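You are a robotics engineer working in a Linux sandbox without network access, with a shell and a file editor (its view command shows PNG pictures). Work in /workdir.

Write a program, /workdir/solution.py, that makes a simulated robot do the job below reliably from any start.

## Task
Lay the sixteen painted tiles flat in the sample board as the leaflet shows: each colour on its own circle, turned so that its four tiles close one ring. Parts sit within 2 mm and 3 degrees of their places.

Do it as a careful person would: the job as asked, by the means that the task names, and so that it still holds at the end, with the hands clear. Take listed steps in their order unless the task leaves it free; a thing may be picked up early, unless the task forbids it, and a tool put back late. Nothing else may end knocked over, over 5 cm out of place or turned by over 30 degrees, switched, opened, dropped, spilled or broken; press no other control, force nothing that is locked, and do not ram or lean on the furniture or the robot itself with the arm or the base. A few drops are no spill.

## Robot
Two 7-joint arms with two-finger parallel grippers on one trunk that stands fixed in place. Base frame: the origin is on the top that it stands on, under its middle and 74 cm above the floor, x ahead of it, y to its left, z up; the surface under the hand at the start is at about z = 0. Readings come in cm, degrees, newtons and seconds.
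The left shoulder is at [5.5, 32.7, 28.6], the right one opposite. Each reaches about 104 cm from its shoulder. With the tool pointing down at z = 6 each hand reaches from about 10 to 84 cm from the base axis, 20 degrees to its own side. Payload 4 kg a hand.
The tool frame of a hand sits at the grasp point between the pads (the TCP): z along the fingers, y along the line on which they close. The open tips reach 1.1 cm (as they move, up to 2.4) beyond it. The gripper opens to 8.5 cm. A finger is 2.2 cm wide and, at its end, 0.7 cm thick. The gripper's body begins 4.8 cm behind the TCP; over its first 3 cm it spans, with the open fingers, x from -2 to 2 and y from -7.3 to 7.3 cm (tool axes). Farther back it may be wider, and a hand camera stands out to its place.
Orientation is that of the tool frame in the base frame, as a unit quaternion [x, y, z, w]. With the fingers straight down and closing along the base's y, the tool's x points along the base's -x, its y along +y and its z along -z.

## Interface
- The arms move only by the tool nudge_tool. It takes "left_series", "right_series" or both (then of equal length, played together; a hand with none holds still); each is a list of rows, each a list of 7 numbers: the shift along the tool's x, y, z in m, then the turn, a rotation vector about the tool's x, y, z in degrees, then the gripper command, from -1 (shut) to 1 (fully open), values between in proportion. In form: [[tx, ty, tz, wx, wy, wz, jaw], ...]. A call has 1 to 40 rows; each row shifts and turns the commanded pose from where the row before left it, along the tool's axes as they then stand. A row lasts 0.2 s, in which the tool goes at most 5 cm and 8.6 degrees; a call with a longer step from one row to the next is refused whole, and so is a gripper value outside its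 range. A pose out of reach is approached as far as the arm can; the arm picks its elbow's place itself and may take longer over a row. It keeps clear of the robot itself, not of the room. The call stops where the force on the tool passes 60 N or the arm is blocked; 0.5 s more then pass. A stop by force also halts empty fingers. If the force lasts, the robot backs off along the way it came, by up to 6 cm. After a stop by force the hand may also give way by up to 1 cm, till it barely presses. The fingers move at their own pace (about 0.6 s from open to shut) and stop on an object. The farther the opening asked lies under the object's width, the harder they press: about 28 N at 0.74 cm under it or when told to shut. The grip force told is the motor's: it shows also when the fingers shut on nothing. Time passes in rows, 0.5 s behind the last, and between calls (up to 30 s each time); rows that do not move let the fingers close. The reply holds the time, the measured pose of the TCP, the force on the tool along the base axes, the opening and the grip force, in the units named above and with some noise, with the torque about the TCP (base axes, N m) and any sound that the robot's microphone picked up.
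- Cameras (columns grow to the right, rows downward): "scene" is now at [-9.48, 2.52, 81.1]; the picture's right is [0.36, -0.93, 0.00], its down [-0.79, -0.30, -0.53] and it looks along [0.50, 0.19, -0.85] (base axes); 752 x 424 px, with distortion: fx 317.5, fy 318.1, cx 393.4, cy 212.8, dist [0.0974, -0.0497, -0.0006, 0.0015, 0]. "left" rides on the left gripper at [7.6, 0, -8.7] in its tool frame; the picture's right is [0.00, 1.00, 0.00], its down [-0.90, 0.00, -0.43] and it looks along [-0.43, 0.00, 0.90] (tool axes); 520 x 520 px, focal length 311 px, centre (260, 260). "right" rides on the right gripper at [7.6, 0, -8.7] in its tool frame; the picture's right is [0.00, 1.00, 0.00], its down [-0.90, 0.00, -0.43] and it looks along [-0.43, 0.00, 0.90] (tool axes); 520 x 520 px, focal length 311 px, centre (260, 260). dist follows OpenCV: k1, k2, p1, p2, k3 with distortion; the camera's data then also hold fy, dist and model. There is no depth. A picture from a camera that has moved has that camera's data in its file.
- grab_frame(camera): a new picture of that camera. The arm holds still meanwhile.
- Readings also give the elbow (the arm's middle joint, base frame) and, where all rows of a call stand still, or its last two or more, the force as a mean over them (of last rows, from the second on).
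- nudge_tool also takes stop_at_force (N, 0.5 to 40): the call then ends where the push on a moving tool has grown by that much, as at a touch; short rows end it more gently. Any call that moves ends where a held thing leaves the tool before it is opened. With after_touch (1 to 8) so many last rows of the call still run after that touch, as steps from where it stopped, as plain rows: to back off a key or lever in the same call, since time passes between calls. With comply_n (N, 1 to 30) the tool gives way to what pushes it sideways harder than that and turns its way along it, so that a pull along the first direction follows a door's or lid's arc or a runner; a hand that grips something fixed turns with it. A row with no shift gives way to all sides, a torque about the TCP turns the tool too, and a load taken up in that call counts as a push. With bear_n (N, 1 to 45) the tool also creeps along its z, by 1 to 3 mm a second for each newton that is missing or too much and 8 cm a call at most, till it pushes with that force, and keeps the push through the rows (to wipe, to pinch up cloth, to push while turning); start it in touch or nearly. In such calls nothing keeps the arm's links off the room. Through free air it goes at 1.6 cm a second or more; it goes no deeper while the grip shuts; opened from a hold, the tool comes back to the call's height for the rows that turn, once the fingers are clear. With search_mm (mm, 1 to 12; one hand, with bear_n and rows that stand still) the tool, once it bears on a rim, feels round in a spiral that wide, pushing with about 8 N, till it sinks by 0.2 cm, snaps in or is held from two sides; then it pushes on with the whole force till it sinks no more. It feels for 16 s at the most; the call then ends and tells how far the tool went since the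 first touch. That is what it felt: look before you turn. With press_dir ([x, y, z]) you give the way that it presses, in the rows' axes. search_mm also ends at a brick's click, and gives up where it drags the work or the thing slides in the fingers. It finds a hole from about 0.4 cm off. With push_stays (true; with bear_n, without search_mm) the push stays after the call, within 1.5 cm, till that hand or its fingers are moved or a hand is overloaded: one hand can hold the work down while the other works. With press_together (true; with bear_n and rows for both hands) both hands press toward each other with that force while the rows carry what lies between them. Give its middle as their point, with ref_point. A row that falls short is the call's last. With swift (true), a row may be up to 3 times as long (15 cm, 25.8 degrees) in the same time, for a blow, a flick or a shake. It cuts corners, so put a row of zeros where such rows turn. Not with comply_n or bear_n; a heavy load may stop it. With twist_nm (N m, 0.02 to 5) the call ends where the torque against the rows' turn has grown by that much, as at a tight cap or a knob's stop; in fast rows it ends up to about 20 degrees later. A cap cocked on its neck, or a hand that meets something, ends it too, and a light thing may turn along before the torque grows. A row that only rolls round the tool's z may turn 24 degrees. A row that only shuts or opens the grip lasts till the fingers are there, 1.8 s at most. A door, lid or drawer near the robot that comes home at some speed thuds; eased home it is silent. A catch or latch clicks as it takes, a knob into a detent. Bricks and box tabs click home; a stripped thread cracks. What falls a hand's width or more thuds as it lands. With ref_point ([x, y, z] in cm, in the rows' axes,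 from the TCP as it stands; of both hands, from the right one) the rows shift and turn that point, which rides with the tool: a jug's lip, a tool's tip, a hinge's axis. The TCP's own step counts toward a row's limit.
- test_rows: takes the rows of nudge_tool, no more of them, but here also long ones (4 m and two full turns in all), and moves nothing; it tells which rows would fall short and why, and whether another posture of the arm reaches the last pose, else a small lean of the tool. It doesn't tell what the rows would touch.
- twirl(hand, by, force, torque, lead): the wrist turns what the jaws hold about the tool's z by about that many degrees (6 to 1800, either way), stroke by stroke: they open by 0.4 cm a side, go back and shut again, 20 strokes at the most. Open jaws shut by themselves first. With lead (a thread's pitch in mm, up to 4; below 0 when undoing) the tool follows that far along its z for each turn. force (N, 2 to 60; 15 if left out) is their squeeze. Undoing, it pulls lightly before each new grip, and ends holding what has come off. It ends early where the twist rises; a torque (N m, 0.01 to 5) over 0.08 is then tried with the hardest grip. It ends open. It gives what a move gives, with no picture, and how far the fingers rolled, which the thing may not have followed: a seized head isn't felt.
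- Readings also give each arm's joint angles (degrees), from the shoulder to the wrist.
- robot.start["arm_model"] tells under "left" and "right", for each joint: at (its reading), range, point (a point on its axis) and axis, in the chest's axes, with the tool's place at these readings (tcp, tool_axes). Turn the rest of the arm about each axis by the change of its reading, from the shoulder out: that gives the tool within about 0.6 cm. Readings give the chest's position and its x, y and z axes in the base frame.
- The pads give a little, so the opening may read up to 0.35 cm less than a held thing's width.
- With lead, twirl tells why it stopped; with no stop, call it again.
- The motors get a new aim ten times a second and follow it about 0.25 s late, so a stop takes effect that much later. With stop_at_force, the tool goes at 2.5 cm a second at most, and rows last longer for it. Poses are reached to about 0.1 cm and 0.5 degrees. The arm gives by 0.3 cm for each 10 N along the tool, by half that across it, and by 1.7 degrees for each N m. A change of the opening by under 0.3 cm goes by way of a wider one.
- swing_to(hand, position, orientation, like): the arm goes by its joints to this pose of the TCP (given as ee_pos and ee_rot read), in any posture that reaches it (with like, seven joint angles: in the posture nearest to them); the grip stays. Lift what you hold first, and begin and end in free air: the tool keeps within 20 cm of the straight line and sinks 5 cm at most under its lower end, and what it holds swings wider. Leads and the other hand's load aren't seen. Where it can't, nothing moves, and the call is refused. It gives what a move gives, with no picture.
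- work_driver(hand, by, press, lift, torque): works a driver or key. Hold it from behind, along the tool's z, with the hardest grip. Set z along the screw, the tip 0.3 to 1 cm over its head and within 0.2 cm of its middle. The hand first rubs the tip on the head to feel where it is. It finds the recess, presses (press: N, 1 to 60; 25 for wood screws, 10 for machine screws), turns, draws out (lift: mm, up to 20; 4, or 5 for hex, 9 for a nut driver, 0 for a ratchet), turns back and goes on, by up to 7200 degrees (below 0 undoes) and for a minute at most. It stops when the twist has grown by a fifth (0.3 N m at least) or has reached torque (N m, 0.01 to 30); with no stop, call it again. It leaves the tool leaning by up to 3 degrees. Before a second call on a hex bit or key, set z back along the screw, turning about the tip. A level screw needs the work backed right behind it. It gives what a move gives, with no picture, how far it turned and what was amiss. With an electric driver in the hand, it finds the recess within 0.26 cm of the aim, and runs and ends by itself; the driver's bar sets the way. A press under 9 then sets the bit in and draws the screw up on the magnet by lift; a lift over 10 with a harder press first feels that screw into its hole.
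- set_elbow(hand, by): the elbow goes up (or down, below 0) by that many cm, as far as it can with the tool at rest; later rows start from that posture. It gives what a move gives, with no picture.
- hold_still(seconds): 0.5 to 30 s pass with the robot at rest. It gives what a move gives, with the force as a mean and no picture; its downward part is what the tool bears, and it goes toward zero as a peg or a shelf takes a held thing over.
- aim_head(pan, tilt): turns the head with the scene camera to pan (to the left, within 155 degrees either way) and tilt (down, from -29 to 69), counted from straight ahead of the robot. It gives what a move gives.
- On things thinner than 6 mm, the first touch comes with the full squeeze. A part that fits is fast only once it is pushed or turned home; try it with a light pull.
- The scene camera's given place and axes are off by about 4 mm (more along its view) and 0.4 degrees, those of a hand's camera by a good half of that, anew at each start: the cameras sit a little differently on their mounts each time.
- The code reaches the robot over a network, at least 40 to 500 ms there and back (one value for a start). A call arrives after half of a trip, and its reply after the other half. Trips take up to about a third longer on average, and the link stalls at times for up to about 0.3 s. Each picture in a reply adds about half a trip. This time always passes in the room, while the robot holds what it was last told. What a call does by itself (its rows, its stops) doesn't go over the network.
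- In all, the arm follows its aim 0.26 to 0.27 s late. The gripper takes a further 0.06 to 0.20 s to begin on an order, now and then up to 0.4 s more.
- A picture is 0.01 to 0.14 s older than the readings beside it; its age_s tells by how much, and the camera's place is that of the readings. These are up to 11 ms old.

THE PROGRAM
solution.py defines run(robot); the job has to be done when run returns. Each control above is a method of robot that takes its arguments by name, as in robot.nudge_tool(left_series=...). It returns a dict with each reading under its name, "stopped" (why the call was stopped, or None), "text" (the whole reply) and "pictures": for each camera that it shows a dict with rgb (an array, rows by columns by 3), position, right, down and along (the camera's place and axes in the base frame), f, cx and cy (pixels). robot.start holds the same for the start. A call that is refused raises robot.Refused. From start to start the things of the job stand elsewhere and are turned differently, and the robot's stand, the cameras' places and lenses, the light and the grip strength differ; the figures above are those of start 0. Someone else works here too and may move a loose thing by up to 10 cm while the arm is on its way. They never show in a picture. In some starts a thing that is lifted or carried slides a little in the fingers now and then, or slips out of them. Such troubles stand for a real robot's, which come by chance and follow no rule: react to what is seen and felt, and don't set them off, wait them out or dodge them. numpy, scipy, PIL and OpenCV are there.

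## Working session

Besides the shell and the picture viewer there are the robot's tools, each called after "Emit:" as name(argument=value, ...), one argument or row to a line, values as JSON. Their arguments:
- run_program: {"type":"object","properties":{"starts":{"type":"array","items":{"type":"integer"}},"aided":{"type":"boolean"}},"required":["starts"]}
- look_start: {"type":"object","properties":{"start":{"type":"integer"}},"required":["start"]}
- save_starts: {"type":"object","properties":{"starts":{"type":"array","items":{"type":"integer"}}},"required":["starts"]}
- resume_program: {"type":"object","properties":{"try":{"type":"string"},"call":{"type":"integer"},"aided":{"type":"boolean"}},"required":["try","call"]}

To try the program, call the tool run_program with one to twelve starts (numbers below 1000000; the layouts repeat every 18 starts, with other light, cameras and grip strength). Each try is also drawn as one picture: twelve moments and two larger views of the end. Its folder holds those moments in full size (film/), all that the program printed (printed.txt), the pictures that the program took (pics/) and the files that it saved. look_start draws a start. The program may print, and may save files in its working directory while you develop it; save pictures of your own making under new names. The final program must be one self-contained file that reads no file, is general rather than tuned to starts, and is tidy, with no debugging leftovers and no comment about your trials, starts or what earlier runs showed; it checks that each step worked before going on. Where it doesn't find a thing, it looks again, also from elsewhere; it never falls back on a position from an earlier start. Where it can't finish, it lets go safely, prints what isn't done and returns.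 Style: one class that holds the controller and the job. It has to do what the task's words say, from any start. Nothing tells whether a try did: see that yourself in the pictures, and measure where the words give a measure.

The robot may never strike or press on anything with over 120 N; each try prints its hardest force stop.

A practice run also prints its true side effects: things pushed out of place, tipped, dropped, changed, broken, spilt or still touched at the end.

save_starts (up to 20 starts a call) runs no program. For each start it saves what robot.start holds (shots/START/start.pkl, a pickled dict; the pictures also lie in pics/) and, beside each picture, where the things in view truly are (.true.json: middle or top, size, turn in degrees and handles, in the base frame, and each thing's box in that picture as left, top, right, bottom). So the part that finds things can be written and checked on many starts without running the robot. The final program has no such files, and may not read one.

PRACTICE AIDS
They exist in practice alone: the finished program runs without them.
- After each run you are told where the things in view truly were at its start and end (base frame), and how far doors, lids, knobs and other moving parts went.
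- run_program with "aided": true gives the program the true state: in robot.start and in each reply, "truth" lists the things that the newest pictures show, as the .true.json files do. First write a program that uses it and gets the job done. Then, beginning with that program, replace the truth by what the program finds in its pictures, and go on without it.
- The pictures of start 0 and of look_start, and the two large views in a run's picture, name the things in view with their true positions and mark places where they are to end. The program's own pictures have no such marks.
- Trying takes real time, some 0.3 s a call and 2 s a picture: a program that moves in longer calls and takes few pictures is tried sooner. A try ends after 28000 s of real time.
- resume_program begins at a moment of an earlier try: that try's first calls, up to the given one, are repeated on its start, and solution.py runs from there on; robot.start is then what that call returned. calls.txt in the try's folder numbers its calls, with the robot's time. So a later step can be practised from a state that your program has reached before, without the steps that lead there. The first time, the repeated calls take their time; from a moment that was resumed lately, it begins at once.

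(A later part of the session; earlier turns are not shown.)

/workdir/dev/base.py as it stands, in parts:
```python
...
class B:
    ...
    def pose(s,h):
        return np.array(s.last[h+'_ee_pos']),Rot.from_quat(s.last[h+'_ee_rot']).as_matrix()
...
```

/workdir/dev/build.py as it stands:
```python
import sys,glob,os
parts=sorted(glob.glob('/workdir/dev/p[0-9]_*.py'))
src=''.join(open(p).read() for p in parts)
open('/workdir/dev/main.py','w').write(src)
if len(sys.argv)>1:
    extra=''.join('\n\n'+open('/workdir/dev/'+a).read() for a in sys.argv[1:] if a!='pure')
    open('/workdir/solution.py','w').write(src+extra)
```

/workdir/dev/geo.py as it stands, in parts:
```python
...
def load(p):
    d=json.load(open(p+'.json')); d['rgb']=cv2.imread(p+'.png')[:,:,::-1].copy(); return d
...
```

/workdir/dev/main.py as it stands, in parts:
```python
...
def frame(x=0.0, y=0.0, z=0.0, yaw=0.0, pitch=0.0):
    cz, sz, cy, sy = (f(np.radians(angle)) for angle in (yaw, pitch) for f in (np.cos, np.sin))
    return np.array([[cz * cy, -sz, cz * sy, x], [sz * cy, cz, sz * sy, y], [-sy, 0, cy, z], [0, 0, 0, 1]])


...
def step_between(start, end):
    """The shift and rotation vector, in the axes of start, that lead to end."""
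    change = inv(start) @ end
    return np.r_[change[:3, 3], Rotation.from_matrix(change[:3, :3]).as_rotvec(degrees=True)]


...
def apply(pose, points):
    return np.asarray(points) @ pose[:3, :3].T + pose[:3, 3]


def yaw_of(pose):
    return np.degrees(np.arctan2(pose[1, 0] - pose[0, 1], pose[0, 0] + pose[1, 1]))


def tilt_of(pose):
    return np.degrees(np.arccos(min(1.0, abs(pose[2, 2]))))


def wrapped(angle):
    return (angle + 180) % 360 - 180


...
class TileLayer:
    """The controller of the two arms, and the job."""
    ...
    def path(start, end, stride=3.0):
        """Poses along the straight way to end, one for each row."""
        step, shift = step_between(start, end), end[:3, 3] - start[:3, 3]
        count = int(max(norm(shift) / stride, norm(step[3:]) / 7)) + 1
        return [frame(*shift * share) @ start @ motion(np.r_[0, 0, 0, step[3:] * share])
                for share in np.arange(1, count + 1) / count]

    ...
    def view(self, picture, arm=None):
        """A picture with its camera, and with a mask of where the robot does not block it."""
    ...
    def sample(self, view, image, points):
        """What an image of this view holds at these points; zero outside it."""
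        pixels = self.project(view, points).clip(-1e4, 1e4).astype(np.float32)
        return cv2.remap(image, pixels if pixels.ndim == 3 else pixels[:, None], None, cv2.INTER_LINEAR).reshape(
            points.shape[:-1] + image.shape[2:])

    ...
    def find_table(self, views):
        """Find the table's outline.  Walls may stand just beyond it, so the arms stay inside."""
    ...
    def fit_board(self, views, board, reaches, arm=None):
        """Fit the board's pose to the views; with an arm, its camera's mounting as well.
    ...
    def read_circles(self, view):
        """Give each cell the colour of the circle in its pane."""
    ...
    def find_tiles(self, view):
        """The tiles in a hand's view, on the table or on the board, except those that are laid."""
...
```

```bash
cd /workdir; cat dev/p4_see.py
```

```text
    # ------------------------------------------------------------------ pictures

    @staticmethod
    def camera_pose(picture):
        pose = frame(*picture["position"])
        axes = np.transpose([picture["right"], picture["down"], picture["along"]])
        pose[:3, :3] = Rotation.from_matrix(axes).as_matrix()
        return pose

    def view(self, picture, arm=None):
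        """A picture with its camera, and with a mask of where the robot does not block it."""
        given = self.camera_pose(picture)
        view = Record(rgb=np.asarray(picture["rgb"], np.float32), given=given, pose=given,
                      focal=np.array([picture["f"], picture.get("fy", picture["f"])]),
                      centre=np.array([picture["cx"], picture["cy"]]) - 0.5,
                      lens=np.array(picture.get("dist", np.zeros(5))))
        view.open = np.ones(view.rgb.shape[:2], np.uint8)
        if arm:
            view.pose, view.tool = given @ motion(arm.mount_error), given @ inv(arm.mount)
            width = self.now[arm.name + "_grip_width"]
            tip, half = np.interp(width, *TIP_REACH), width / 2
            self.hide(view, view.tool, lattice([-4, 3.9], [-4, 4], [-7.6]))
            for side in (-1, 1):
                finger = lattice([-1.2, 1.2], side * (half + np.array([-0.03, 0.9])), [tip + 0.1, tip - 4])
                joints = lattice([-2.0, 2.0], side * (half + np.array([-0.4, 3.6])), [tip - 3.6, -6.5])
                self.hide(view, view.tool, finger)
                self.hide(view, view.tool, joints)
        centres, radii = self.robot_balls(without=arm)
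        for centre, radius in zip(centres, radii):
            sight = centre - view.pose[:3, 3]
            if norm(sight) > radius + 3:
                across = np.linalg.svd(sight[None])[2][1:]
                angles = np.radians(np.arange(0, 360, 30))
                self.hide(view, frame(*centre), 1.1 * radius * np.c_[np.cos(angles), np.sin(angles)] @ across)
        return view

    def photo(self, arm=None):
        """A new view from a hand's camera, or else from the head's."""
        camera = arm.name if arm else "scene"
        return self.view(self.robot.grab_frame(camera=camera)["pictures"][camera], arm)

    @staticmethod
    def project(view, points):
        local = (points - view.pose[:3, 3]) @ view.pose[:3, :3]
        flat = local[..., :2] / np.maximum(local[..., 2:], 0.1)
        if view.lens.any():
            square = np.minimum((flat ** 2).sum(-1, keepdims=True), 2.0)
            flat = flat * (1 + view.lens[0] * square + view.lens[1] * square ** 2)
        return flat * view.focal + view.centre

    def sample(self, view, image, points):
        """What an image of this view holds at these points; zero outside it."""
        pixels = self.project(view, points).clip(-1e4, 1e4).astype(np.float32)
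        return cv2.remap(image, pixels if pixels.ndim == 3 else pixels[:, None], None, cv2.INTER_LINEAR).reshape(
            points.shape[:-1] + image.shape[2:])

    def hide(self, view, pose, corners, mask=None):
        """Strike a convex body from the view's mask, or from another one."""
        pixels = self.project(view, apply(pose, corners.reshape(-1, 3))).clip(-1e4, 1e4)
        outline = cv2.convexHull(pixels.round().astype(np.int32))
        cv2.fillConvexPoly(view.open if mask is None else mask, outline, 0)

    def mask(self, view, tiles=(), board=False):
        """The view's mask without the leaflet, the held tile and these other things."""
        mask = view.open.copy()
        if self.leaflet is not None:
            ends = LEAFLET_LENGTH / 2 + 0.5
            self.hide(view, self.leaflet, np.array([(x, *p) for x in (-ends, ends) for p in LEAFLET_PROFILE]), mask)
        if board:
            self.hide(view, self.board, lattice([-13.4, 13.4], [-15, 13.4], [0, 2.7]), mask)
        if self.held and hasattr(view, "tool"):
            tiles = [*tiles, view.tool @ self.held.pose]
        for pose in tiles:
            self.hide(view, pose, lattice([-2.7, 2.7], [-2.7, 2.7], [0.05, -TILE_HEIGHT]), mask)
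        return mask

    @staticmethod
    def tints(view):
        light = np.log(blurred(view.rgb, 0.8) + 6)
        return np.dstack([light[..., 1] - light[..., 0], light[..., 2] - light[..., 1]])

    def table_share(self, view):
        """For each pixel 1 if it has the colour of the table on which the robot stands."""
        tints = self.tints(view)
        if self.table_tint is None:
            angles = np.radians(np.arange(-90, 91, 3))
            around = np.c_[np.cos(angles), np.sin(angles), 0 * angles] * np.arange(8, 22)[:, None, None]
            self.table_tint = np.median(self.sample(view, tints, around)[self.sample(view, view.open, around) > 0], 0)
        return (norm(tints - self.table_tint, axis=2) < 0.5 * norm(self.table_tint)).astype(np.float32)

    @staticmethod
    def best_match(images, patterns, turns, scale):
        """For each pixel the best sum of the patterns' fits over these turns, and that turn."""
        middle = [(len(patterns[0]) - 1) / 2] * 2
        scores = np.array([sum(cv2.filter2D(
            image, -1, cv2.warpAffine(pattern, cv2.getRotationMatrix2D(middle, float(turn), 1), pattern.shape),
            borderType=cv2.BORDER_CONSTANT) for image, pattern in zip(images, patterns)) for turn in turns])
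        return scores.max(0) / scale, np.asarray(turns)[scores.argmax(0)]

    # ------------------------------------------------------------------ the table and the leaflet

    def find_table(self, views):
        """Find the table's outline.  Walls may stand just beyond it, so the arms stay inside."""
        points = lattice(np.arange(-100, 150.0), np.arange(-150, 150.0), [0])
        seen = sum(self.sample(view, self.table_share(view) * view.open, points) > 0.5 for view in views)
        seen = cv2.morphologyEx(np.uint8(seen > 0), cv2.MORPH_OPEN, np.ones((3, 3), np.uint8))
        _, labels, stats, _ = cv2.connectedComponentsWithStats(seen)
        top = (seen > 0) & (stats[labels, cv2.CC_STAT_AREA] > 150)
        if not top.any():
            raise RuntimeError("the table is not in sight")
        middle, size, yaw = cv2.minAreaRect(points[top, :2].astype(np.float32))
        self.table = Record(pose=frame(*middle, 0, yaw), half=np.array(size) / 2 + 0.5)
        shoulders = apply(inv(self.table.pose), [arm.shoulder for arm in self.arms])[:, :2]
        low, high = (np.minimum(-self.table.half - 1.5, shoulders.min(0) - 8),
                     np.maximum(self.table.half + 1.5, shoulders.max(0) + 8))
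        if self.walls is None:
            centres, radii = self.robot_balls()
            arms = apply(inv(self.table.pose), centres[len(MAST_BALLS):])[:, :2]
            reach = radii[len(MAST_BALLS):, None]
            self.walls = (arms - reach).min(0), (arms + reach).max(0)
            self.walls = [apply(self.table.pose, [*corner, 0]) for corner in self.walls]
        return low, high

    def on_table(self, points, rim=0.0):
        return (abs(apply(inv(self.table.pose), points)[..., :2]) < self.table.half - rim).all(-1)

    def table_plan(self, height):
        """Points 0.5 cm apart over the whole table."""
        reach = abs(self.table.pose[:2, :2]) @ self.table.half
        return lattice(*(np.arange(m - r, m + r, 0.5) for m, r in zip(self.table.pose[:2, 3], reach)), [height])

    def find_board_from_afar(self, view):
        """The board's rough pose, by its dark frame and pale panes, or None."""
        points = self.table_plan(FRAME_Z)
        known = self.sample(view, view.open, points) * self.on_table(points)
        other = 1 - self.sample(view, self.table_share(view), points)
        light = self.sample(view, view.rgb.mean(2), points)
        dark = np.clip(2 - 1.6 * light / np.median(light[known * (1 - other) > 0.5]), 0, 1) * other

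        local = lattice(np.arange(-21, 21.1, 0.5), np.arange(-21, 21.1, 0.5), [0])[..., :2]
        rim = (abs(local + [0, LABEL_WIDTH / 2]) - [BOARD_HALF, BOARD_HALF + LABEL_WIDTH / 2]).max(-1)
        pane = abs(abs(local) - PANES[1]).max(-1) < PANE_HALF
        bars = (abs(local).max(-1) < BOARD_HALF) & ~pane
        outline = np.float32((rim < 0) & (rim > -2)) - ((rim > 0) & (rim < 2))
        score, turn = self.best_match([np.float32(known * (other - 0.5)), np.float32(known * dark)],
                                      [outline / abs(outline).sum(), np.float32(bars / bars.sum() - pane / pane.sum())],
                                      range(0, 360, 3), 1.0)
        best = np.unravel_index(score.argmax(), score.shape)
        self.note("board score", score[best])
        return frame(*points[best][:2], 0, turn[best]) if score[best] > 0.45 else None

    def find_leaflet(self, view):
        """Find the leaflet by its long, pale lower edge; keep the known place if it is hidden."""
        points = self.table_plan(0)
        known = self.sample(view, view.open, points) * self.on_table(points, 1.5)
        known = known * (self.board_distance(points) > 0.5)
        table = self.sample(view, self.table_share(view), points)
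        light = self.sample(view, view.rgb.mean(2), points)
        pale = (1 - table) * (light > 0.8 * np.median(light[known * table > 0.5]))

        local = lattice(np.arange(-23, 23.1, 0.5), np.arange(-23, 23.1, 0.5), [0])
        along, depth = abs(local[..., 0]) <= LEAFLET_LENGTH / 2, local[..., 1]
        front, back = np.float32(along & (depth < 0) & (depth > -1.6)), np.float32(along & (depth > 0) & (depth < 1.6))
        score, turn = self.best_match([np.float32(known * table), np.float32(known * pale)],
                                      [front - back, back - front], np.arange(0, 360, 2), 2 * front.sum())
        best = np.unravel_index(score.argmax(), score.shape)
        self.note("leaflet score", score[best])
        if score[best] > 0.55:
            self.leaflet = frame(*points[best], turn[best])

    # ------------------------------------------------------------------ the board

    @staticmethod
    def outline_board():
        """Points on the board's edges: their cross-sections, and the way from pale to dark."""
        paper = FLOOR_Z + 0.03
        edges = []      # (place, way, cross-section as (offset, height), is it the outer rim?)
        for quarter in range(4):
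            out, along = frame(yaw=90 * quarter)[:2, :2].T
            for pane in PANES:
                for angle in np.radians(np.arange(10, 81, 7)):
                    way = np.cos(angle) * out + np.sin(angle) * along
                    edges.append((pane + CIRCLE_RADII[0] * way, way, [(0, paper)] * 3, False))
                    edges.append((pane + CIRCLE_RADII[1] * way, -way, [(0, paper)] * 3, False))
                edges += [(pane + PANE_HALF * out + side * offset * along, out,
                           [(0, paper), (0, FRAME_Z - 0.15), (0.15, FRAME_Z)], False)
                          for side in (-1, 1) for offset in np.arange(0.8, 4.5, 0.45)]
            half, top = (BOARD_HALF + LABEL_WIDTH, FLOOR_Z) if quarter == 3 else (BOARD_HALF, FRAME_Z)
            edges += [(half * out + offset * along, -out, [(0, 0), (0, top - 0.05), (0.05, top)], True)
                      for offset in np.arange(-11.5, 11.6, 0.5)]
        return Record(sections=np.array([[(*(place + offset * way), height) for offset, height in section]
                                         for place, way, section, _ in edges]),
                      ways=np.array([(*edge[1], 0) for edge in edges]), outer=np.array([edge[3] for edge in edges]))

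    def trace_board(self, view, board, reach):
        """Look for the board's edges within reach of where they should be.

        Gives the edge points in the board's frame, their ways, the sight lines on which they
        were found (in the camera's frame) and how many edge points should be visible."""
        sections, ways, outer = self.outlines.sections, self.outlines.ways, self.outlines.outer
        eye = apply(inv(board), view.pose[:3, 3])
        shadows = eye + (sections - eye) * eye[2] / (eye[2] - sections[..., 2:])
        points = sections[np.arange(len(ways)), (shadows * ways[:, None]).sum(2).argmin(1)]
        offsets = np.linspace(-reach, reach, 33)
        lines = apply(board, points[:, None] + offsets[:, None] * ways[:, None])
        laid = [board @ cell.pose for cell in self.cells if cell.filled]
        visible = self.sample(view, self.mask(view, laid + [tile.pose for tile in self.tiles]), lines).all(1)

        colours = self.sample(view, view.rgb, lines) + 8
        pale = np.where(outer[:, None], 1.5 * np.log(colours[..., 1] / colours[..., 0]),
                        colours.min(2) / colours.min(2).max(1, keepdims=True))
        fall = -np.gradient(cv2.GaussianBlur(pale, (9, 1), 1.5, borderType=cv2.BORDER_REPLICATE), axis=1)
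        row, peak = np.arange(len(fall)), fall[:, 1:-1].argmax(1) + 1
        before, top, after = (fall[row, peak + shift] for shift in (-1, 0, 1))
        offset = offsets[peak] + np.clip((before - after) / (before - 2 * top + after - 1e-9), -1, 1) * reach / 32
        found = visible & (pale[row, (peak - 8).clip(0)] - pale[row, (peak + 8).clip(0, 32)] > 0.2) & (top >= after)
        sights = apply(inv(view.pose) @ board, points + offset[:, None] * ways)
        return points[found], ways[found], sights[found], visible.sum()

    def fit_board(self, views, board, reaches, arm=None):
        """Fit the board's pose to the views; with an arm, its camera's mounting as well.

        Gives the pose and the share of the visible edge points that agree with it."""
        for reach in reaches:
            traces = [self.trace_board(view, board, reach) for view in views]

            def misfit(change):
                errors = [change[:3] * [0.3, 0.3, 0.06], change[3:] * 2]
                to_board = inv(board @ frame(change[0], change[1], 0, change[2]))
                for view, (points, ways, sights, _) in zip(views, traces):
                    camera = to_board @ (view.given @ motion(change[3:]) if arm else view.pose)
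                    eye, rays = camera[:3, 3], sights @ camera[:3, :3].T
                    hits = eye + rays * ((points[:, 2] - eye[2]) / rays[:, 2])[:, None]
                    errors.append(((hits - points) * ways).sum(1) * view.focal[0] / norm(sights, axis=1))
                return np.concatenate(errors)

            fit = least_squares(misfit, np.r_[0, 0, 0, arm.mount_error if arm else []], loss="soft_l1", f_scale=0.4)
            board = board @ frame(fit.x[0], fit.x[1], 0, fit.x[2])
            if arm:
                arm.mount_error = fit.x[3:]
                for view in views:
                    view.pose = view.given @ motion(arm.mount_error)
        agreeing = (abs(fit.fun[len(fit.x):]) < 1.0).sum()
        self.note("board fit", board[:2, 3], yaw_of(board), agreeing, sum(trace[3] for trace in traces),
                  np.median(abs(fit.fun)))
        return board, agreeing / max(60, sum(trace[3] for trace in traces))

    def read_circles(self, view):
        """Give each cell the colour of the circle in its pane."""
        angles = np.radians([a for a in range(0, 360, 5) if 15 < a % 90 < 75])
        circle = np.c_[np.cos(angles), np.sin(angles), 0 * angles]
        likeness = []
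        for pane in PANES:
            middle = self.board @ frame(*pane, FLOOR_Z)
            ink, paper = (apply(middle, radius * circle) for radius in (np.mean(CIRCLE_RADII), 3.0))
            seen = self.sample(view, view.open, ink) * self.sample(view, view.open, paper) > 0
            ratio = self.sample(view, view.rgb, ink)[seen] / self.sample(view, view.rgb, paper)[seen]
            likeness.append(self.ink_likeness(1 - np.median(ratio, 0)) if seen.sum() > 4 else np.zeros(4))
        colours = [list(INKS)[i] for i in linear_sum_assignment(np.array(likeness), maximize=True)[1]]
        self.cells = [Record(colour=colour, filled=False,
                             pose=frame(*pane, FLOOR_Z + TILE_HEIGHT, turn) @ frame(CELL_OFFSET, CELL_OFFSET))
                      for colour, pane in zip(colours, PANES) for turn in (0, 90, 180, 270)]

    # ------------------------------------------------------------------ the tiles

    @staticmethod
    def paint_ornament():
        """A tile's face as points, and how dark the paint is at each."""
        points = lattice(np.arange(-37, 38) / 16, np.arange(-37, 38) / 16, [0])
        places = points[..., :2] + TILE_WIDTH / 2
        radius = norm(places - 0.12, axis=2)

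        def cover(depth):
            return np.clip(depth / 0.08 + 0.5, 0, 1)

        ink = np.maximum(0.41 * cover(radius - 3.95), cover(radius - 4.12)) * cover(4.72 - radius)
        for darkness, half_width, course in STROKES:
            if len(course) > 1:
                spline = make_interp_spline(np.linspace(0, 1, len(course)), course, k=min(3, len(course) - 1))
                course = spline(np.linspace(0, 1, 80))
            ink = np.maximum(ink, darkness * cover(half_width - cKDTree(course).query(places)[0]))
        return Record(points=points, ink=np.maximum(ink, ink.T).astype(np.float32),
                      band=abs(radius - 4.42) < 0.18)

    @staticmethod
    def ink_likeness(absorbed):
        inks = np.array(list(INKS.values()))
        return inks @ absorbed / norm(inks, axis=1) / (norm(absorbed) + 1e-6)

    def fit_tile(self, view, pose, mask, level=False):
        """Fit the ornament to a tile near this pose, or give None.  A level tile keeps its height."""
        face, eye = self.ornament, view.pose[:3, 3]
        grain = norm(pose[:3, 3] - eye) / view.focal[0]
        ramps = np.dstack([np.ones_like(face.ink), face.points[..., :2]])
        for blur, flat in [(0.3, True)] * 3 + [(0.2, level)] * 3 + [(0.12, level)] * 2 + [(0.07, level)] * 3:
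            points = apply(pose, face.points)
            seen = self.sample(view, mask, points) > 0
            if seen.mean() < 0.55:
                return None
            sigma = 16 * max(blur, 0.7 * grain)
            weight = blurred(seen, sigma) + 1e-6
            colours = blurred(self.sample(view, view.rgb, points) * seen[..., None], sigma) / weight[..., None]
            ink = blurred(face.ink * seen, np.hypot(sigma, 10 * grain)) / (blurred(seen, np.hypot(sigma, 10 * grain)) + 1e-6)
            slope, white = np.polyfit(ink[seen], colours[seen], 1)
            if slope.min() > -3:
                return None
            shown = ((colours - white) @ slope / (slope @ slope))[seen]

            # How the ornament would slide over the tile's plane if the tile shifted or turned.
            rays = face.points[seen] - apply(inv(pose), eye)
            slide = 16 * np.stack(np.gradient(ink), -1)[seen]
            slide = np.c_[slide, -(slide * rays[:, :2]).sum(1) / rays[:, 2]]
            moves = np.c_[slide, np.radians(np.cross(face.points[seen], slide))] * ([1, 1, 0, 0, 0, 1] if flat else 1)
            terms = np.c_[-moves, ramps[seen], ramps[seen] * ink[seen, None]]
            trust = np.ones(len(shown))
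            for _ in range(2):
                weighted = terms.T * trust
                solution = np.linalg.solve(weighted @ terms + np.diag([1, 1, 1, .01, .01, .01] + [0] * 6), weighted @ shown)
                trust = 1 / (1 + ((shown - terms @ solution) / 0.15) ** 2)
            pose = pose @ motion(np.clip(solution[:6], [-.5] * 3 + [-8] * 3, [.5] * 3 + [8] * 3))
        match = np.corrcoef(shown, ink[seen])[0, 1]
        absorbed = 1 - np.median(colours[seen & face.band], 0) / white if (seen & face.band).any() else -slope / white
        colour = list(INKS)[self.ink_likeness(absorbed).argmax()]
        return Record(pose=pose, colour=colour, match=match, grain=grain, absorbed=absorbed) if match > 0.8 else None

    def find_tiles(self, view):
        """The tiles in a hand's view, on the table or on the board, except those that are laid."""
        mask = self.mask(view, [self.board @ cell.pose for cell in self.cells if cell.filled])
        eye = view.pose[:3, 3]
        light = blurred(view.rgb[..., 1] + view.rgb.min(2), max(0.5, 0.1 * view.focal[0] / eye[2]))
        disc = np.float32(norm(lattice(range(-9, 10), range(-9, 10), [0]), axis=2) <= 9.3)
        pattern = blurred(self.ornament.ink, 3.5)[1::4, 1::4]
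        pattern = (np.average(pattern, weights=disc) - pattern) * disc
        found = []
        for height in (TILE_HEIGHT, FLOOR_Z + TILE_HEIGHT + 0.5):
            points = lattice(*(middle + np.arange(-40, 40, 0.25) for middle in eye[:2]), [height])
            plan = blurred(self.sample(view, light, points), 0.7)
            mean, square = (cv2.filter2D(image, -1, disc / disc.sum()) for image in (plan, plan ** 2))
            spread = np.sqrt(np.maximum(square - mean ** 2, (0.04 * mean + 1) ** 2) * disc.sum())
            score, turn = self.best_match([plan], [pattern], range(0, 360, 12), spread * norm(pattern))
            score *= self.sample(view, mask, points) * (self.on_table(points, -3) & (norm(points - eye, axis=2) < 58))
            if height > FLOOR_Z:
                score *= self.board_distance(points) < 2.5
            peaks = np.argwhere((score > 0.45) & (score == cv2.dilate(score, np.ones((9, 9)))))
            for peak in sorted(map(tuple, peaks), key=lambda at: -score[at])[:30]:
                if all(norm(points[peak][:2] - tile.pose[:2, 3]) > 2 for tile in found):
                    tile = self.measure_tile(view, frame(*points[peak], turn[peak]), mask)
                    if tile and all(gap(tile.pose, other.pose)[0] > 1 for other in found):
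                        found.append(tile)
        return found

    def measure_tile(self, view, guess, mask):
        """Fit a loose tile: flat on the table, unless the picture clearly shows it otherwise."""
        free = self.fit_tile(view, guess, mask)
        eye, near = view.pose[:3, 3], free.pose if free else guess
        place = eye + (near[:3, 3] - eye) * (eye[2] - TILE_HEIGHT) / (eye[2] - near[2, 3])
        flat = self.fit_tile(view, frame(*place, yaw_of(near)), mask, level=True)
        if flat and self.board_distance(place) > 2 and not (free and 1 - flat.match > 1.5 * (1 - free.match) + 0.01):
            return flat
        return free if free and 0.5 < free.pose[2, 3] < 5 and tilt_of(free.pose) < 40 else None

    def note(self, *words):
        pass
```

View /workdir/start0/pics/000_scene.png

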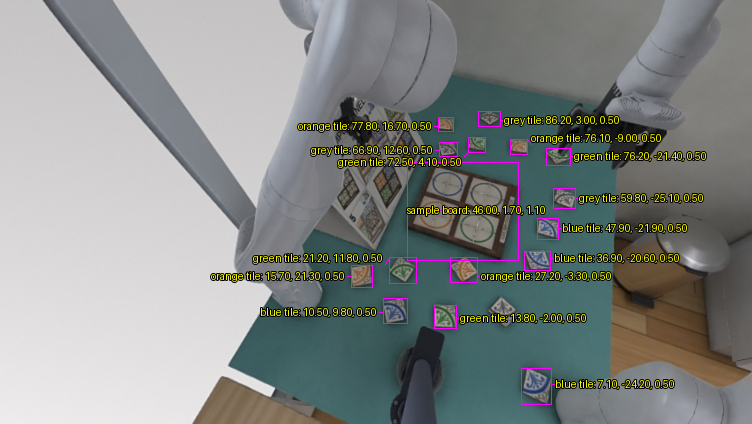

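```bash
cd /workdir; cat dev/t_scene.py dev/base.py solution.py; ls runs runs/* | head -50; ls shots/0 shots/0/pics; python3 -c "
import json;d=json.load(open('shots/0/pics/000_right.true.json'));print(json.dumps(d)[:1500])"
```

```text
import sys,pickle,json,time; sys.path.insert(0,'/workdir/dev')
from main import *
np.set_printoptions(suppress=True,precision=2,linewidth=200)
import glob
for s in sorted(int(p.split('/')[-1]) for p in glob.glob('/workdir/shots/*')):
    st=pickle.load(open(f'/workdir/shots/{s}/start.pkl','rb'))
    truth={(t['name'],tuple(t['centre'])):t for c in('scene','left','right') for t in json.load(open(f'/workdir/shots/{s}/pics/000_{c}.true.json'))['things']}
    t0=time.time(); L=TileLayer(Record(start=st)); notes=[]; L.note=lambda *a:notes.append(a)
    v=L.view(st['pictures']['scene']); L.find_table([v])
    c=apply(L.table.pose,lattice([-1,1],[-1,1],[0]).reshape(-1,3)*[*L.table.half,0])
    L.board=L.find_board_from_afar(v); b=[t for t in truth.values() if 'board' in t['name']][0]
    tb=frame(*b['centre'][:2],0,b['yaw'])@frame(y=0.8)
    if L.board is not None: e=step_between(tb,L.board)[[0,1,5]]
    else: e=None; L.board=tb
    L.board=tb
    L.find_leaflet(v)
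    print(s,L.table_tint,c.min(0)[:2],c.max(0)[:2],'board err',e,[round(float(n[1]),2) for n in notes],'leaflet',None if L.leaflet is None else (L.leaflet[:2,3],round(yaw_of(L.leaflet))),round(time.time()-t0,1))
    if s in (0,2,9,15):
        im=st['pictures']['scene']['rgb'].copy(); m=L.mask(v); im[m==0]//=2; im[(L.table_share(v)>0)&(m>0),0]=200; cv2.imwrite(f'/tmp/s{s}.png',im[:,:,::-1])
a=[cv2.imread(f'/tmp/s{s}.png') for s in (0,2,9,15)]; cv2.imwrite('/tmp/a.png',np.vstack([np.hstack(a[:2]),np.hstack(a[2:])]))
import numpy as np, cv2, pickle, time
from scipy.spatial.transform import Rotation as Rot
DOWN=np.array([[-1,0,0],[0,1,0],[0,0,-1.]])
def Rz(a): return Rot.from_euler('z',a,degrees=True).as_matrix()
def Ry(a): return Rot.from_euler('y',a,degrees=True).as_matrix()
def Rx(a): return Rot.from_euler('x',a,degrees=True).as_matrix()
np.set_printoptions(suppress=True,linewidth=200)
class B:
    def __init__(s,robot):
        s.r=robot; s.last=robot.start; s.jaw={'left':1,'right':1}; s.n=0
        s.cmd={h:s.pose(h) for h in s.jaw}
    def pose(s,h):
        return np.array(s.last[h+'_ee_pos']),Rot.from_quat(s.last[h+'_ee_rot']).as_matrix()
    def rows(s,p,R,p1,R1,jaw,step=4,turn=8):
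        rv=Rot.from_matrix(R.T@R1).as_rotvec(degrees=True)
        n=max(1,int(np.ceil(max(np.linalg.norm(p1-p)/step,np.linalg.norm(rv)/turn))))
        out=[]
        for i in range(n):
            Ri=R@Rot.from_rotvec(rv*i/n,degrees=True).as_matrix()
            out.append([*(Ri.T@(p1-p)/n/100),*(rv/n),jaw])
        return [[float(v) for v in r] for r in out]
    def rep(s,h,tag=''):
        p,R=s.pose(h); p1,R1=s.cmd[h]
        print(tag,h,np.round(p1,2),'err',np.round(p-p1,2),'rot',np.round(Rot.from_matrix(R@R1.T).as_rotvec(degrees=True),2),s.last['stopped'],s.last['clock'],s.last[h+'_contact_force'],s.last[h+'_grip_width'],s.last[h+'_gripper_force'],s.last[h+'_joint angles'])
    def move(s,h,p1,R1=None,jaw=None,step=4,turn=8,still=0,**kw):
        p,R=s.cmd[h]
        if R1 is None: R1=R
        if jaw is not None: s.jaw[h]=jaw
        p1=np.array(p1,float)
        rows=s.rows(p,R,p1,R1,s.jaw[h],step,turn)+[[0,0,0,0,0,0,s.jaw[h]]]*still
        while rows:
            s.last=s.r.nudge_tool(**{h+'_series':rows[:40]},**kw); rows=rows[40:]
        s.cmd[h]=(p1,R1)
        s.rep(h,'move')
        if s.last['stopped']: s.cmd[h]=s.pose(h); print('   at',s.cmd[h][0])
        return s.last
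    def hold(s,h,t=0.5):
        s.last=s.r.hold_still(seconds=t); s.rep(h,'hold')
    def grab(s,c,name=None):
        r=s.r.grab_frame(camera=c)
        if name: pickle.dump(r,open(name+'.pkl','wb'))
        return r
import numpy as np, cv2, pickle, time
from scipy.spatial.transform import Rotation as Rot
DOWN=np.array([[-1,0,0],[0,1,0],[0,0,-1.]])
def Rz(a): return Rot.from_euler('z',a,degrees=True).as_matrix()
def Ry(a): return Rot.from_euler('y',a,degrees=True).as_matrix()
def Rx(a): return Rot.from_euler('x',a,degrees=True).as_matrix()
np.set_printoptions(suppress=True,linewidth=200)
class B:
    def __init__(s,robot):
        s.r=robot; s.last=robot.start; s.jaw={'left':1,'right':1}; s.n=0
        s.cmd={h:s.pose(h) for h in s.jaw}
    def pose(s,h):
        return np.array(s.last[h+'_ee_pos']),Rot.from_quat(s.last[h+'_ee_rot']).as_matrix()
    def rows(s,p,R,p1,R1,jaw,step=4,turn=8):
        rv=Rot.from_matrix(R.T@R1).as_rotvec(degrees=True)
        n=max(1,int(np.ceil(max(np.linalg.norm(p1-p)/step,np.linalg.norm(rv)/turn))))
        out=[]
        for i in range(n):
            Ri=R@Rot.from_rotvec(rv*i/n,degrees=True).as_matrix()
            out.append([*(Ri.T@(p1-p)/n/100),*(rv/n),jaw])
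        return [[float(v) for v in r] for r in out]
    def rep(s,h,tag=''):
        p,R=s.pose(h); p1,R1=s.cmd[h]
        print(tag,h,np.round(p1,2),'err',np.round(p-p1,2),'rot',np.round(Rot.from_matrix(R@R1.T).as_rotvec(degrees=True),2),s.last['stopped'],s.last['clock'],s.last[h+'_contact_force'],s.last[h+'_grip_width'],s.last[h+'_gripper_force'],s.last[h+'_joint angles'])
    def move(s,h,p1,R1=None,jaw=None,step=4,turn=8,still=0,**kw):
        p,R=s.cmd[h]
        if R1 is None: R1=R
        if jaw is not None: s.jaw[h]=jaw
        p1=np.array(p1,float)
        rows=s.rows(p,R,p1,R1,s.jaw[h],step,turn)+[[0,0,0,0,0,0,s.jaw[h]]]*still
        while rows:
            s.last=s.r.nudge_tool(**{h+'_series':rows[:40]},**kw); rows=rows[40:]
        s.cmd[h]=(p1,R1)
        s.rep(h,'move')
        if s.last['stopped']: s.cmd[h]=s.pose(h); print('   at',s.cmd[h][0])
        return s.last
    def hold(s,h,t=0.5):
        s.last=s.r.hold_still(seconds=t); s.rep(h,'hold')
    def grab(s,c,name=None):
        r=s.r.grab_frame(camera=c)
        if name: pickle.dump(r,open(name+'.pkl','wb'))
        return r
def run(robot):
    b=B(robot); h='right'
    def swing(h,p,R,**kw):
        t0=b.last['clock']
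        try: b.last=robot.swing_to(hand=h,position=[float(v) for v in p],orientation=[float(v) for v in Rot.from_matrix(R).as_quat()],**kw)
        except robot.Refused as e: print('refused',p,e); return
        b.cmd[h]=(np.array(p,float),R); b.rep(h,'swing %.1f'%(b.last['clock']-t0))
    swing(h,[18,4,12],Rz(20)@Ry(35)@DOWN); b.grab(h)
    swing(h,[14,-12,14],Rz(-70)@Ry(40)@DOWN); b.grab(h)
    swing(h,[22,-4,35],Rz(-20)@Ry(85)@DOWN); b.grab(h)
    swing(h,[12,-10,35],Rz(-80)@Ry(40)@DOWN); b.grab(h)
    swing(h,[45,-10,20],DOWN,like=[40,40,0,90,0,50,120]); 
    b.move(h,[45,-10,15],DOWN,still=2)
    swing(h,[45,-5,15],DOWN,like=[40,40,0,90,0,50,120]); 
    for p in ([45,-5,14],[45.1,-5,14],[45.1,-5.1,14],[45.1,-5.1,13.5],[45.05,-5.1,13.5],[50,0,7],[50,0,5]):
        swing(h,p,DOWN,like=b.last['right_joint angles'])
    b.hold(h,1)
    b.move(h,[50,0,4.5],DOWN,still=2)
    b.move(h,[50,0,6],DOWN,still=2)
    swing(h,[50,-12,30],Rz(0)@DOWN,like=b.last['right_joint angles'])
    b.move('left',[37,33,45],DOWN)
    swing('left',[45,15,45],Rz(90)@Ry(70)@DOWN); b.grab('left')
    swing(h,[50,-12,30],Rz(-90)@DOWN,like=b.last['right_joint angles']); b.grab('left')
    swing('left',[40,33,75],Ry(-40)@DOWN,like=[0,0,0,45,0,95,-90]); 
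    for pan,tilt in ((0,60),(0,0),(60,10),(-60,10),(0,-29),(90,40),(150,30)):
        robot.aim_head(pan=pan,tilt=tilt); b.grab('scene')
runs:
002_start1
003_start2
004_start0
005_start0
006_start0

runs/002_start1:
pics

runs/003_start2:
calls.txt
film.png
printed.txt
solution.py

runs/004_start0:
calls.txt
film.png
printed.txt
solution.py

runs/005_start0:
calls.txt
film.png
printed.txt
solution.py

runs/006_start0:
calls.txt
film.png
printed.txt
solution.py
shots/0:
pics
start.pkl

shots/0/pics:
000_left.json
000_left.png
000_left.true.json
000_right.json
000_right.png
000_right.true.json
000_scene.json
000_scene.png
000_scene.true.json
{"time_s": 0.0, "things": [{"name": "sample board", "centre": [46.0, 1.7, 1.1], "size": [25.2, 26.8, 2.2], "yaw": 0.0, "tilt": 0, "foot_top_z": [0.0, 2.2], "box": [297, 95, 520, 284]}, {"name": "orange tile", "centre": [76.1, -9.0, 0.5], "size": [5.0, 5.0, 0.9], "yaw": 9.0, "tilt": 0, "foot_top_z": [0.0, 0.9], "box": [291, 351, 322, 378]}, {"name": "orange tile", "centre": [27.2, -3.3, 0.5], "size": [5.0, 5.0, 0.9], "yaw": 52.0, "tilt": 0, "foot_top_z": [0.0, 0.9], "box": [354, 0, 420, 70]}, {"name": "orange tile", "centre": [15.7, 21.3, 0.5], "size": [5.0, 5.0, 0.9], "yaw": -149.0, "tilt": 0, "foot_top_z": [0.0, 0.9]}, {"name": "orange tile", "centre": [77.8, 16.7, 0.5], "size": [5.0, 5.0, 0.9], "yaw": -78.0, "tilt": 0, "foot_top_z": [0.0, 0.9], "box": [455, 358, 464, 370]}, {"name": "blue tile", "centre": [10.5, 9.8, 0.5], "size": [5.0, 5.0, 0.9], "yaw": -58.0, "tilt": 0, "foot_top_z": [0.0, 0.9]}, {"name": "blue tile", "centre": [36.9, -20.6, 0.5], "size": [5.0, 5.0, 0.9], "yaw": 115.0, "tilt": 0, "foot_top_z": [0.0, 0.9], "box": [208, 97, 261, 155]}, {"name": "blue tile", "centre": [7.1, -24.2, 0.5], "size": [5.0, 5.0, 0.9], "yaw":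 177.0, "tilt": 0, "foot_top_z": [0.0, 0.9]}, {"name": "blue tile", "centre": [47.9, -21.9, 0.5], "size": [5.0, 5.0, 0.9], "yaw": -89.0, "tilt": 0, "foot_top_z": [0.0, 0.9], "box": [208, 193, 247, 230]}, {"name": "green tile", "centre": [72.5, 4.1, 0.5], "size": [5.0, 5.0, 0.9], "yaw": 98.0, "tilt": 0, "foot_top_z": [0.0, 0.9], "box": [368, 338,
```

```bash
cd /workdir; cat > dev/t_hand.py <<'EOF'
import sys,pickle,json,time; sys.path.insert(0,'/workdir/dev')
from main import *
np.set_printoptions(suppress=True,precision=2,linewidth=200)
import glob
for s in [int(a) for a in sys.argv[1:]]:
    st=pickle.load(open(f'/workdir/shots/{s}/start.pkl','rb'))
    truth={(t['name'],tuple(t['centre'])):t for c in('scene','left','right') for t in json.load(open(f'/workdir/shots/{s}/pics/000_{c}.true.json'))['things']}
    L=TileLayer(Record(start=st)); notes=[]; L.note=lambda *a:notes.append(a)
    v=L.view(st['pictures']['scene']); L.find_table([v])
    b=[t for t in truth.values() if 'board' in t['name']][0]
    tb=frame(*b['centre'][:2],0,b['yaw'])@frame(y=0.8); L.board=tb@frame(0.7,-0.6,0,1)
    for arm in L.arms:
        v=L.view(st['pictures'][arm.name],arm)
        t0=time.time()
        bd,share=L.fit_board([v],L.board,[1.6,0.8,0.4,0.25])
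        print(s,arm.name,'board',step_between(tb,bd)[[0,1,5]],round(share,2),notes[-1][3:],round(time.time()-t0,2))
        if share>0.5:
            L.board=bd; L.read_circles(v); print('   ',[c.colour for c in L.cells[::4]])
        t0=time.time(); found=L.find_tiles(v)
        vis=[t for t in truth.values() if 'tile' in t['name'] and L.sample(v,v.open,apply(frame(*t['centre']),L.ornament.points)).mean()>0.9]
        print('   found',len(found),'of',len(vis),round(time.time()-t0,2))
        for f in found:
            t=min((t for t in truth.values() if 'tile' in t['name']),key=lambda t:norm(np.array(t['centre'][:2])-f.pose[:2,3]))
            print('     ',f.colour,t['name'],f.pose[:3,3]-[*t['centre'][:2],0.9],round(wrapped(yaw_of(f.pose)-t['yaw']),1),round(tilt_of(f.pose),1),round(f.match,3),round(f.grain,3),f.absorbed)
        for t in vis:
            if all(norm(np.array(t['centre'][:2])-f.pose[:2,3])>2 for f in found): print('      MISSED',t['name'],t['centre'],round(norm(t['centre']-v.pose[:3,3])))
EOF
python3 dev/build.py; python3 dev/t_hand.py 0 1 2 3
```

```text
0 right board [-0.03  0.43 -0.25] 0.89 (np.int64(718), np.int64(807), np.float64(0.22059471375393297)) 0.06
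    ['orange', 'blue', 'green', 'grey']
   found 4 of 8 8.27
      grey grey tile [-0.25  0.58 -0.  ] -0.1 0.0 0.971 0.157 [0.49 0.47 0.45]
      blue blue tile [-0.21  0.51 -0.  ] 0.3 0.0 0.978 0.141 [0.7  0.56 0.21]
      blue blue tile [-0.08  0.53 -0.  ] -0.5 0.0 0.975 0.135 [0.73 0.58 0.19]
      orange orange tile [ 0.01  0.49 -0.  ] -0.4 0.0 0.977 0.144 [0.   0.29 0.65]
      MISSED orange tile [76.1, -9.0, 0.5] 59
      MISSED green tile [76.2, -21.4, 0.5] 59
      MISSED grey tile [86.2, 3.0, 0.5] 69
      MISSED grey tile [66.9, 12.6, 0.5] 60
0 left board [-0.11 -0.02  0.21] 0.86 (np.int64(264), np.int64(308), np.float64(0.24532174107201754)) 0.06
    ['orange', 'blue', 'green', 'grey']
   found 0 of 1 6.4
      MISSED orange tile [77.8, 16.7, 0.5] 60
1 right board [ 0.06 -0.04 -0.01] 0.93 (np.int64(683), np.int64(732), np.float64(0.32283397955733784)) 0.06
    ['orange', 'blue', 'green', 'grey']
   found 2 of 5 7.35
      green green tile [ 0.22 -0.11 -0.  ] -0.1 0.0 0.976 0.143 [0.57 0.33 0.55]
      orange orange tile [-0.02 -0.16 -0.  ] -0.0 0.0 0.901 0.112 [0.   0.16 0.44]
      MISSED orange tile [77.5, -7.0, 0.5] 53
      MISSED orange tile [77.3, 1.7, 0.5] 54
      MISSED green tile [93.2, 7.9, 0.5] 68
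1 left board [ 0.28 -0.17 -0.13] 0.98 (np.int64(792), np.int64(812), np.float64(0.19689072881105188)) 0.05
    ['orange', 'blue', 'green', 'grey']
   found 2 of 6 7.78
      green green tile [ 0.16 -0.15 -0.  ] 0.5 0.0 0.96 0.151 [0.52 0.31 0.47]
      grey grey tile [ 0.34 -0.22 -0.  ] 0.2 0.0 0.967 0.17 [0.54 0.52 0.49]
      MISSED blue tile [73.6, 12.7, 0.5] 59
      MISSED green tile [93.2, 7.9, 0.5] 74
      MISSED green tile [66.9, -12.2, 0.5] 63
      MISSED grey tile [78.0, 26.5, 0.5] 61
2 right board [ 0.06 -0.   -0.71] 0.98 (np.int64(692), np.int64(705), np.float64(0.34665491698050366)) 0.06
    ['orange', 'blue', 'green', 'grey']
   found 6 of 7 7.66
      green green tile [-0.11 -0.45 -0.  ] 0.3 0.0 0.985 0.151 [0.67 0.41 0.61]
      blue blue tile [ 0.04 -0.48 -0.  ] -0.2 0.0 0.97 0.168 [0.54 0.46 0.24]
      grey grey tile [-0.23 -0.31 -0.  ] 0.1 0.0 0.979 0.148 [0.57 0.53 0.49]
      orange orange tile [-0.08 -0.19 -0.  ] -0.4 0.0 0.98 0.137 [0.07 0.33 0.7 ]
      grey grey tile [-0.   -0.29 -0.  ] -0.5 0.0 0.978 0.142 [0.5  0.47 0.43]
      green green tile [ 0.19 -0.04 -0.  ] 0.1 0.0 0.985 0.178 [0.54 0.33 0.48]
      MISSED orange tile [21.1, -5.3, 0.5] 44
2 left board [ 0.13 -0.03 -0.2 ] 0.88 (np.int64(144), np.int64(163), np.float64(0.2974289849702332)) 0.05
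    ['orange', 'blue', 'green', 'grey']
   found 3 of 3 5.96
      orange orange tile [-0.08 -0.15 -0.  ] 0.4 0.0 0.979 0.125 [0.06 0.34 0.71]
      green green tile [-0.08 -0.13 -0.  ] 0.5 0.0 0.967 0.133 [0.63 0.4  0.58]
      blue blue tile [-0.13 -0.11 -0.  ] 0.3 0.0 0.969 0.126 [0.65 0.55 0.25]
3 right board [-0.15  0.33  0.23] 0.81 (np.int64(249), np.int64(308), np.float64(0.3810634660367683)) 0.05
    ['orange', 'blue', 'green', 'grey']
   found 3 of 4 6.56
      grey grey tile [-0.13  0.08 -0.  ] 0.3 0.0 0.983 0.129 [0.54 0.51 0.47]
      orange orange tile [-0.19  0.11 -0.  ] -0.4 0.0 0.977 0.116 [0.05 0.3  0.74]
      orange orange tile [-0.22  0.18 -0.  ] 0.4 0.0 0.978 0.115 [0.03 0.3  0.76]
      MISSED orange tile [92.2, -17.7, 0.5] 64
3 left board [-0.18 -0.43  0.18] 0.9 (np.int64(248), np.int64(275), np.float64(0.4429752697857373)) 0.05
    ['orange', 'blue', 'green', 'grey']
   found 0 of 1 6.35
      MISSED blue tile [75.3, 24.4, 0.5] 47
```

```bash
cd /workdir; nproc; python3 -c "
import cv2; print(cv2.__version__, cv2.getNumThreads())"; uptime; python3 -m cProfile -s tottime dev/t_hand.py 0 2>&1 | grep -A16 "tottime"
```

```text
2
4.12.0 2
 17:00:45 up 15 min,  0 users,  load average: 0.62, 0.43, 0.20
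   ncalls  tottime  percall  cumtime  percall filename:lineno(function)
      210    4.415    0.021   10.872    0.052 main.py:755(fit_tile)
      128    3.664    0.029    3.664    0.029 {filter2D}
     4744    1.141    0.000    1.190    0.000 main.py:507(project)
     8801    0.764    0.000    0.764    0.000 {GaussianBlur}
     6833    0.697    0.000    0.763    0.000 _index_tricks_impl.py:344(__getitem__)
    15804    0.656    0.000    0.656    0.000 {method 'reduce' of 'numpy.ufunc' objects}
     2196    0.624    0.000    0.685    0.000 _linalg.py:2442(lstsq)
     4483    0.328    0.000    0.328    0.000 {remap}
     4767    0.321    0.000    0.322    0.000 main.py:98(apply)
     2196    0.200    0.000    1.283    0.001 _polynomial_impl.py:458(polyfit)
     2192    0.188    0.000    0.385    0.000 numeric.py:1556(cross)
      208    0.187    0.001    0.187    0.001 {method 'argmax' of 'numpy.ndarray' objects}
     2192    0.185    0.000    0.240    0.000 _function_base_impl.py:994(gradient)
     2186    0.134    0.000    0.203    0.000 main.py:75(motion)
    36274    0.130    0.000    0.130    0.000 {built-in method numpy.array}
     4368    0.106    0.000    0.199    0.000 _linalg.py:382(solve)
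```

```bash
cd /workdir; python3 - <<'EOF'
import numpy as np, cv2, time
from scipy.signal import fftconvolve
for n,m,k in((320,320,19),(240,160,85),(160,160,19)):
    im=np.random.rand(n,m).astype(np.float32); p=np.random.rand(k,k).astype(np.float32)
    for name,f in (('filter2D',lambda:cv2.filter2D(im,-1,p,borderType=cv2.BORDER_CONSTANT)),('fft',lambda:fftconvolve(im,p[::-1,::-1],'same')),('mt',lambda:cv2.matchTemplate(np.pad(im,k//2),p,cv2.TM_CCORR))):
        t=time.time()
        for _ in range(20): r=f()
        print(n,k,name,(time.time()-t)/20*1000,r[5,7])
EOF
python3 - <<'EOF'
import pickle
st=pickle.load(open('/workdir/shots/0/start.pkl','rb'))
print(st.keys()); print(st['arm_model']['right']['range']); print({k:v for k,v in st['pictures']['scene'].items() if k!='rgb'})
EOF
```

```text
320 19 filter2D 31.970131397247318 60.2559
320 19 fft 2.9877305030822754 60.2559
320 19 mt 1.1152148246765137 60.25592
240 85 filter2D 12.066614627838135 604.63214
240 85 fft 1.2597322463989258 604.6319
240 85 mt 0.8940815925598145 604.6322
160 19 filter2D 6.898128986358643 67.67124
160 19 fft 0.5277872085571289 67.67124
160 19 mt 0.38596391677856445 67.671234
dict_keys(['stopped', 'text', 'clock', 'left_ee_pos', 'left_ee_rot', 'left_contact_force', 'left_ft_torque', 'left_grip_width', 'left_gripper_force', 'left_joint angles', 'left_elbow', 'right_ee_pos', 'right_ee_rot', 'right_contact_force', 'right_ft_torque', 'right_grip_width', 'right_gripper_force', 'right_joint angles', 'right_elbow', 'chest position', 'chest axes', 'head pan, tilt', 'pictures', 'arm_model'])
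[[-175.0, 175.0], [-126.0, 126.0], [-175.0, 175.0], [2.0, 145.0], [-175.0, 175.0], [-117.0, 117.0], [-175.0, 175.0]]
{'position': array([-9.48,  2.52, 81.1 ]), 'right': array([ 0.3591, -0.9333,  0.    ]), 'down': array([-0.7894, -0.3038, -0.5335]), 'along': array([ 0.4979,  0.1916, -0.8458]), 'f': 317.5, 'cx': 393.4, 'cy': 212.8, 'fy': 318.1, 'dist': array([ 0.0974, -0.0497, -0.0006,  0.0015,  0.    ]), 'model': 'radial', 'age_s': 0.133}
```

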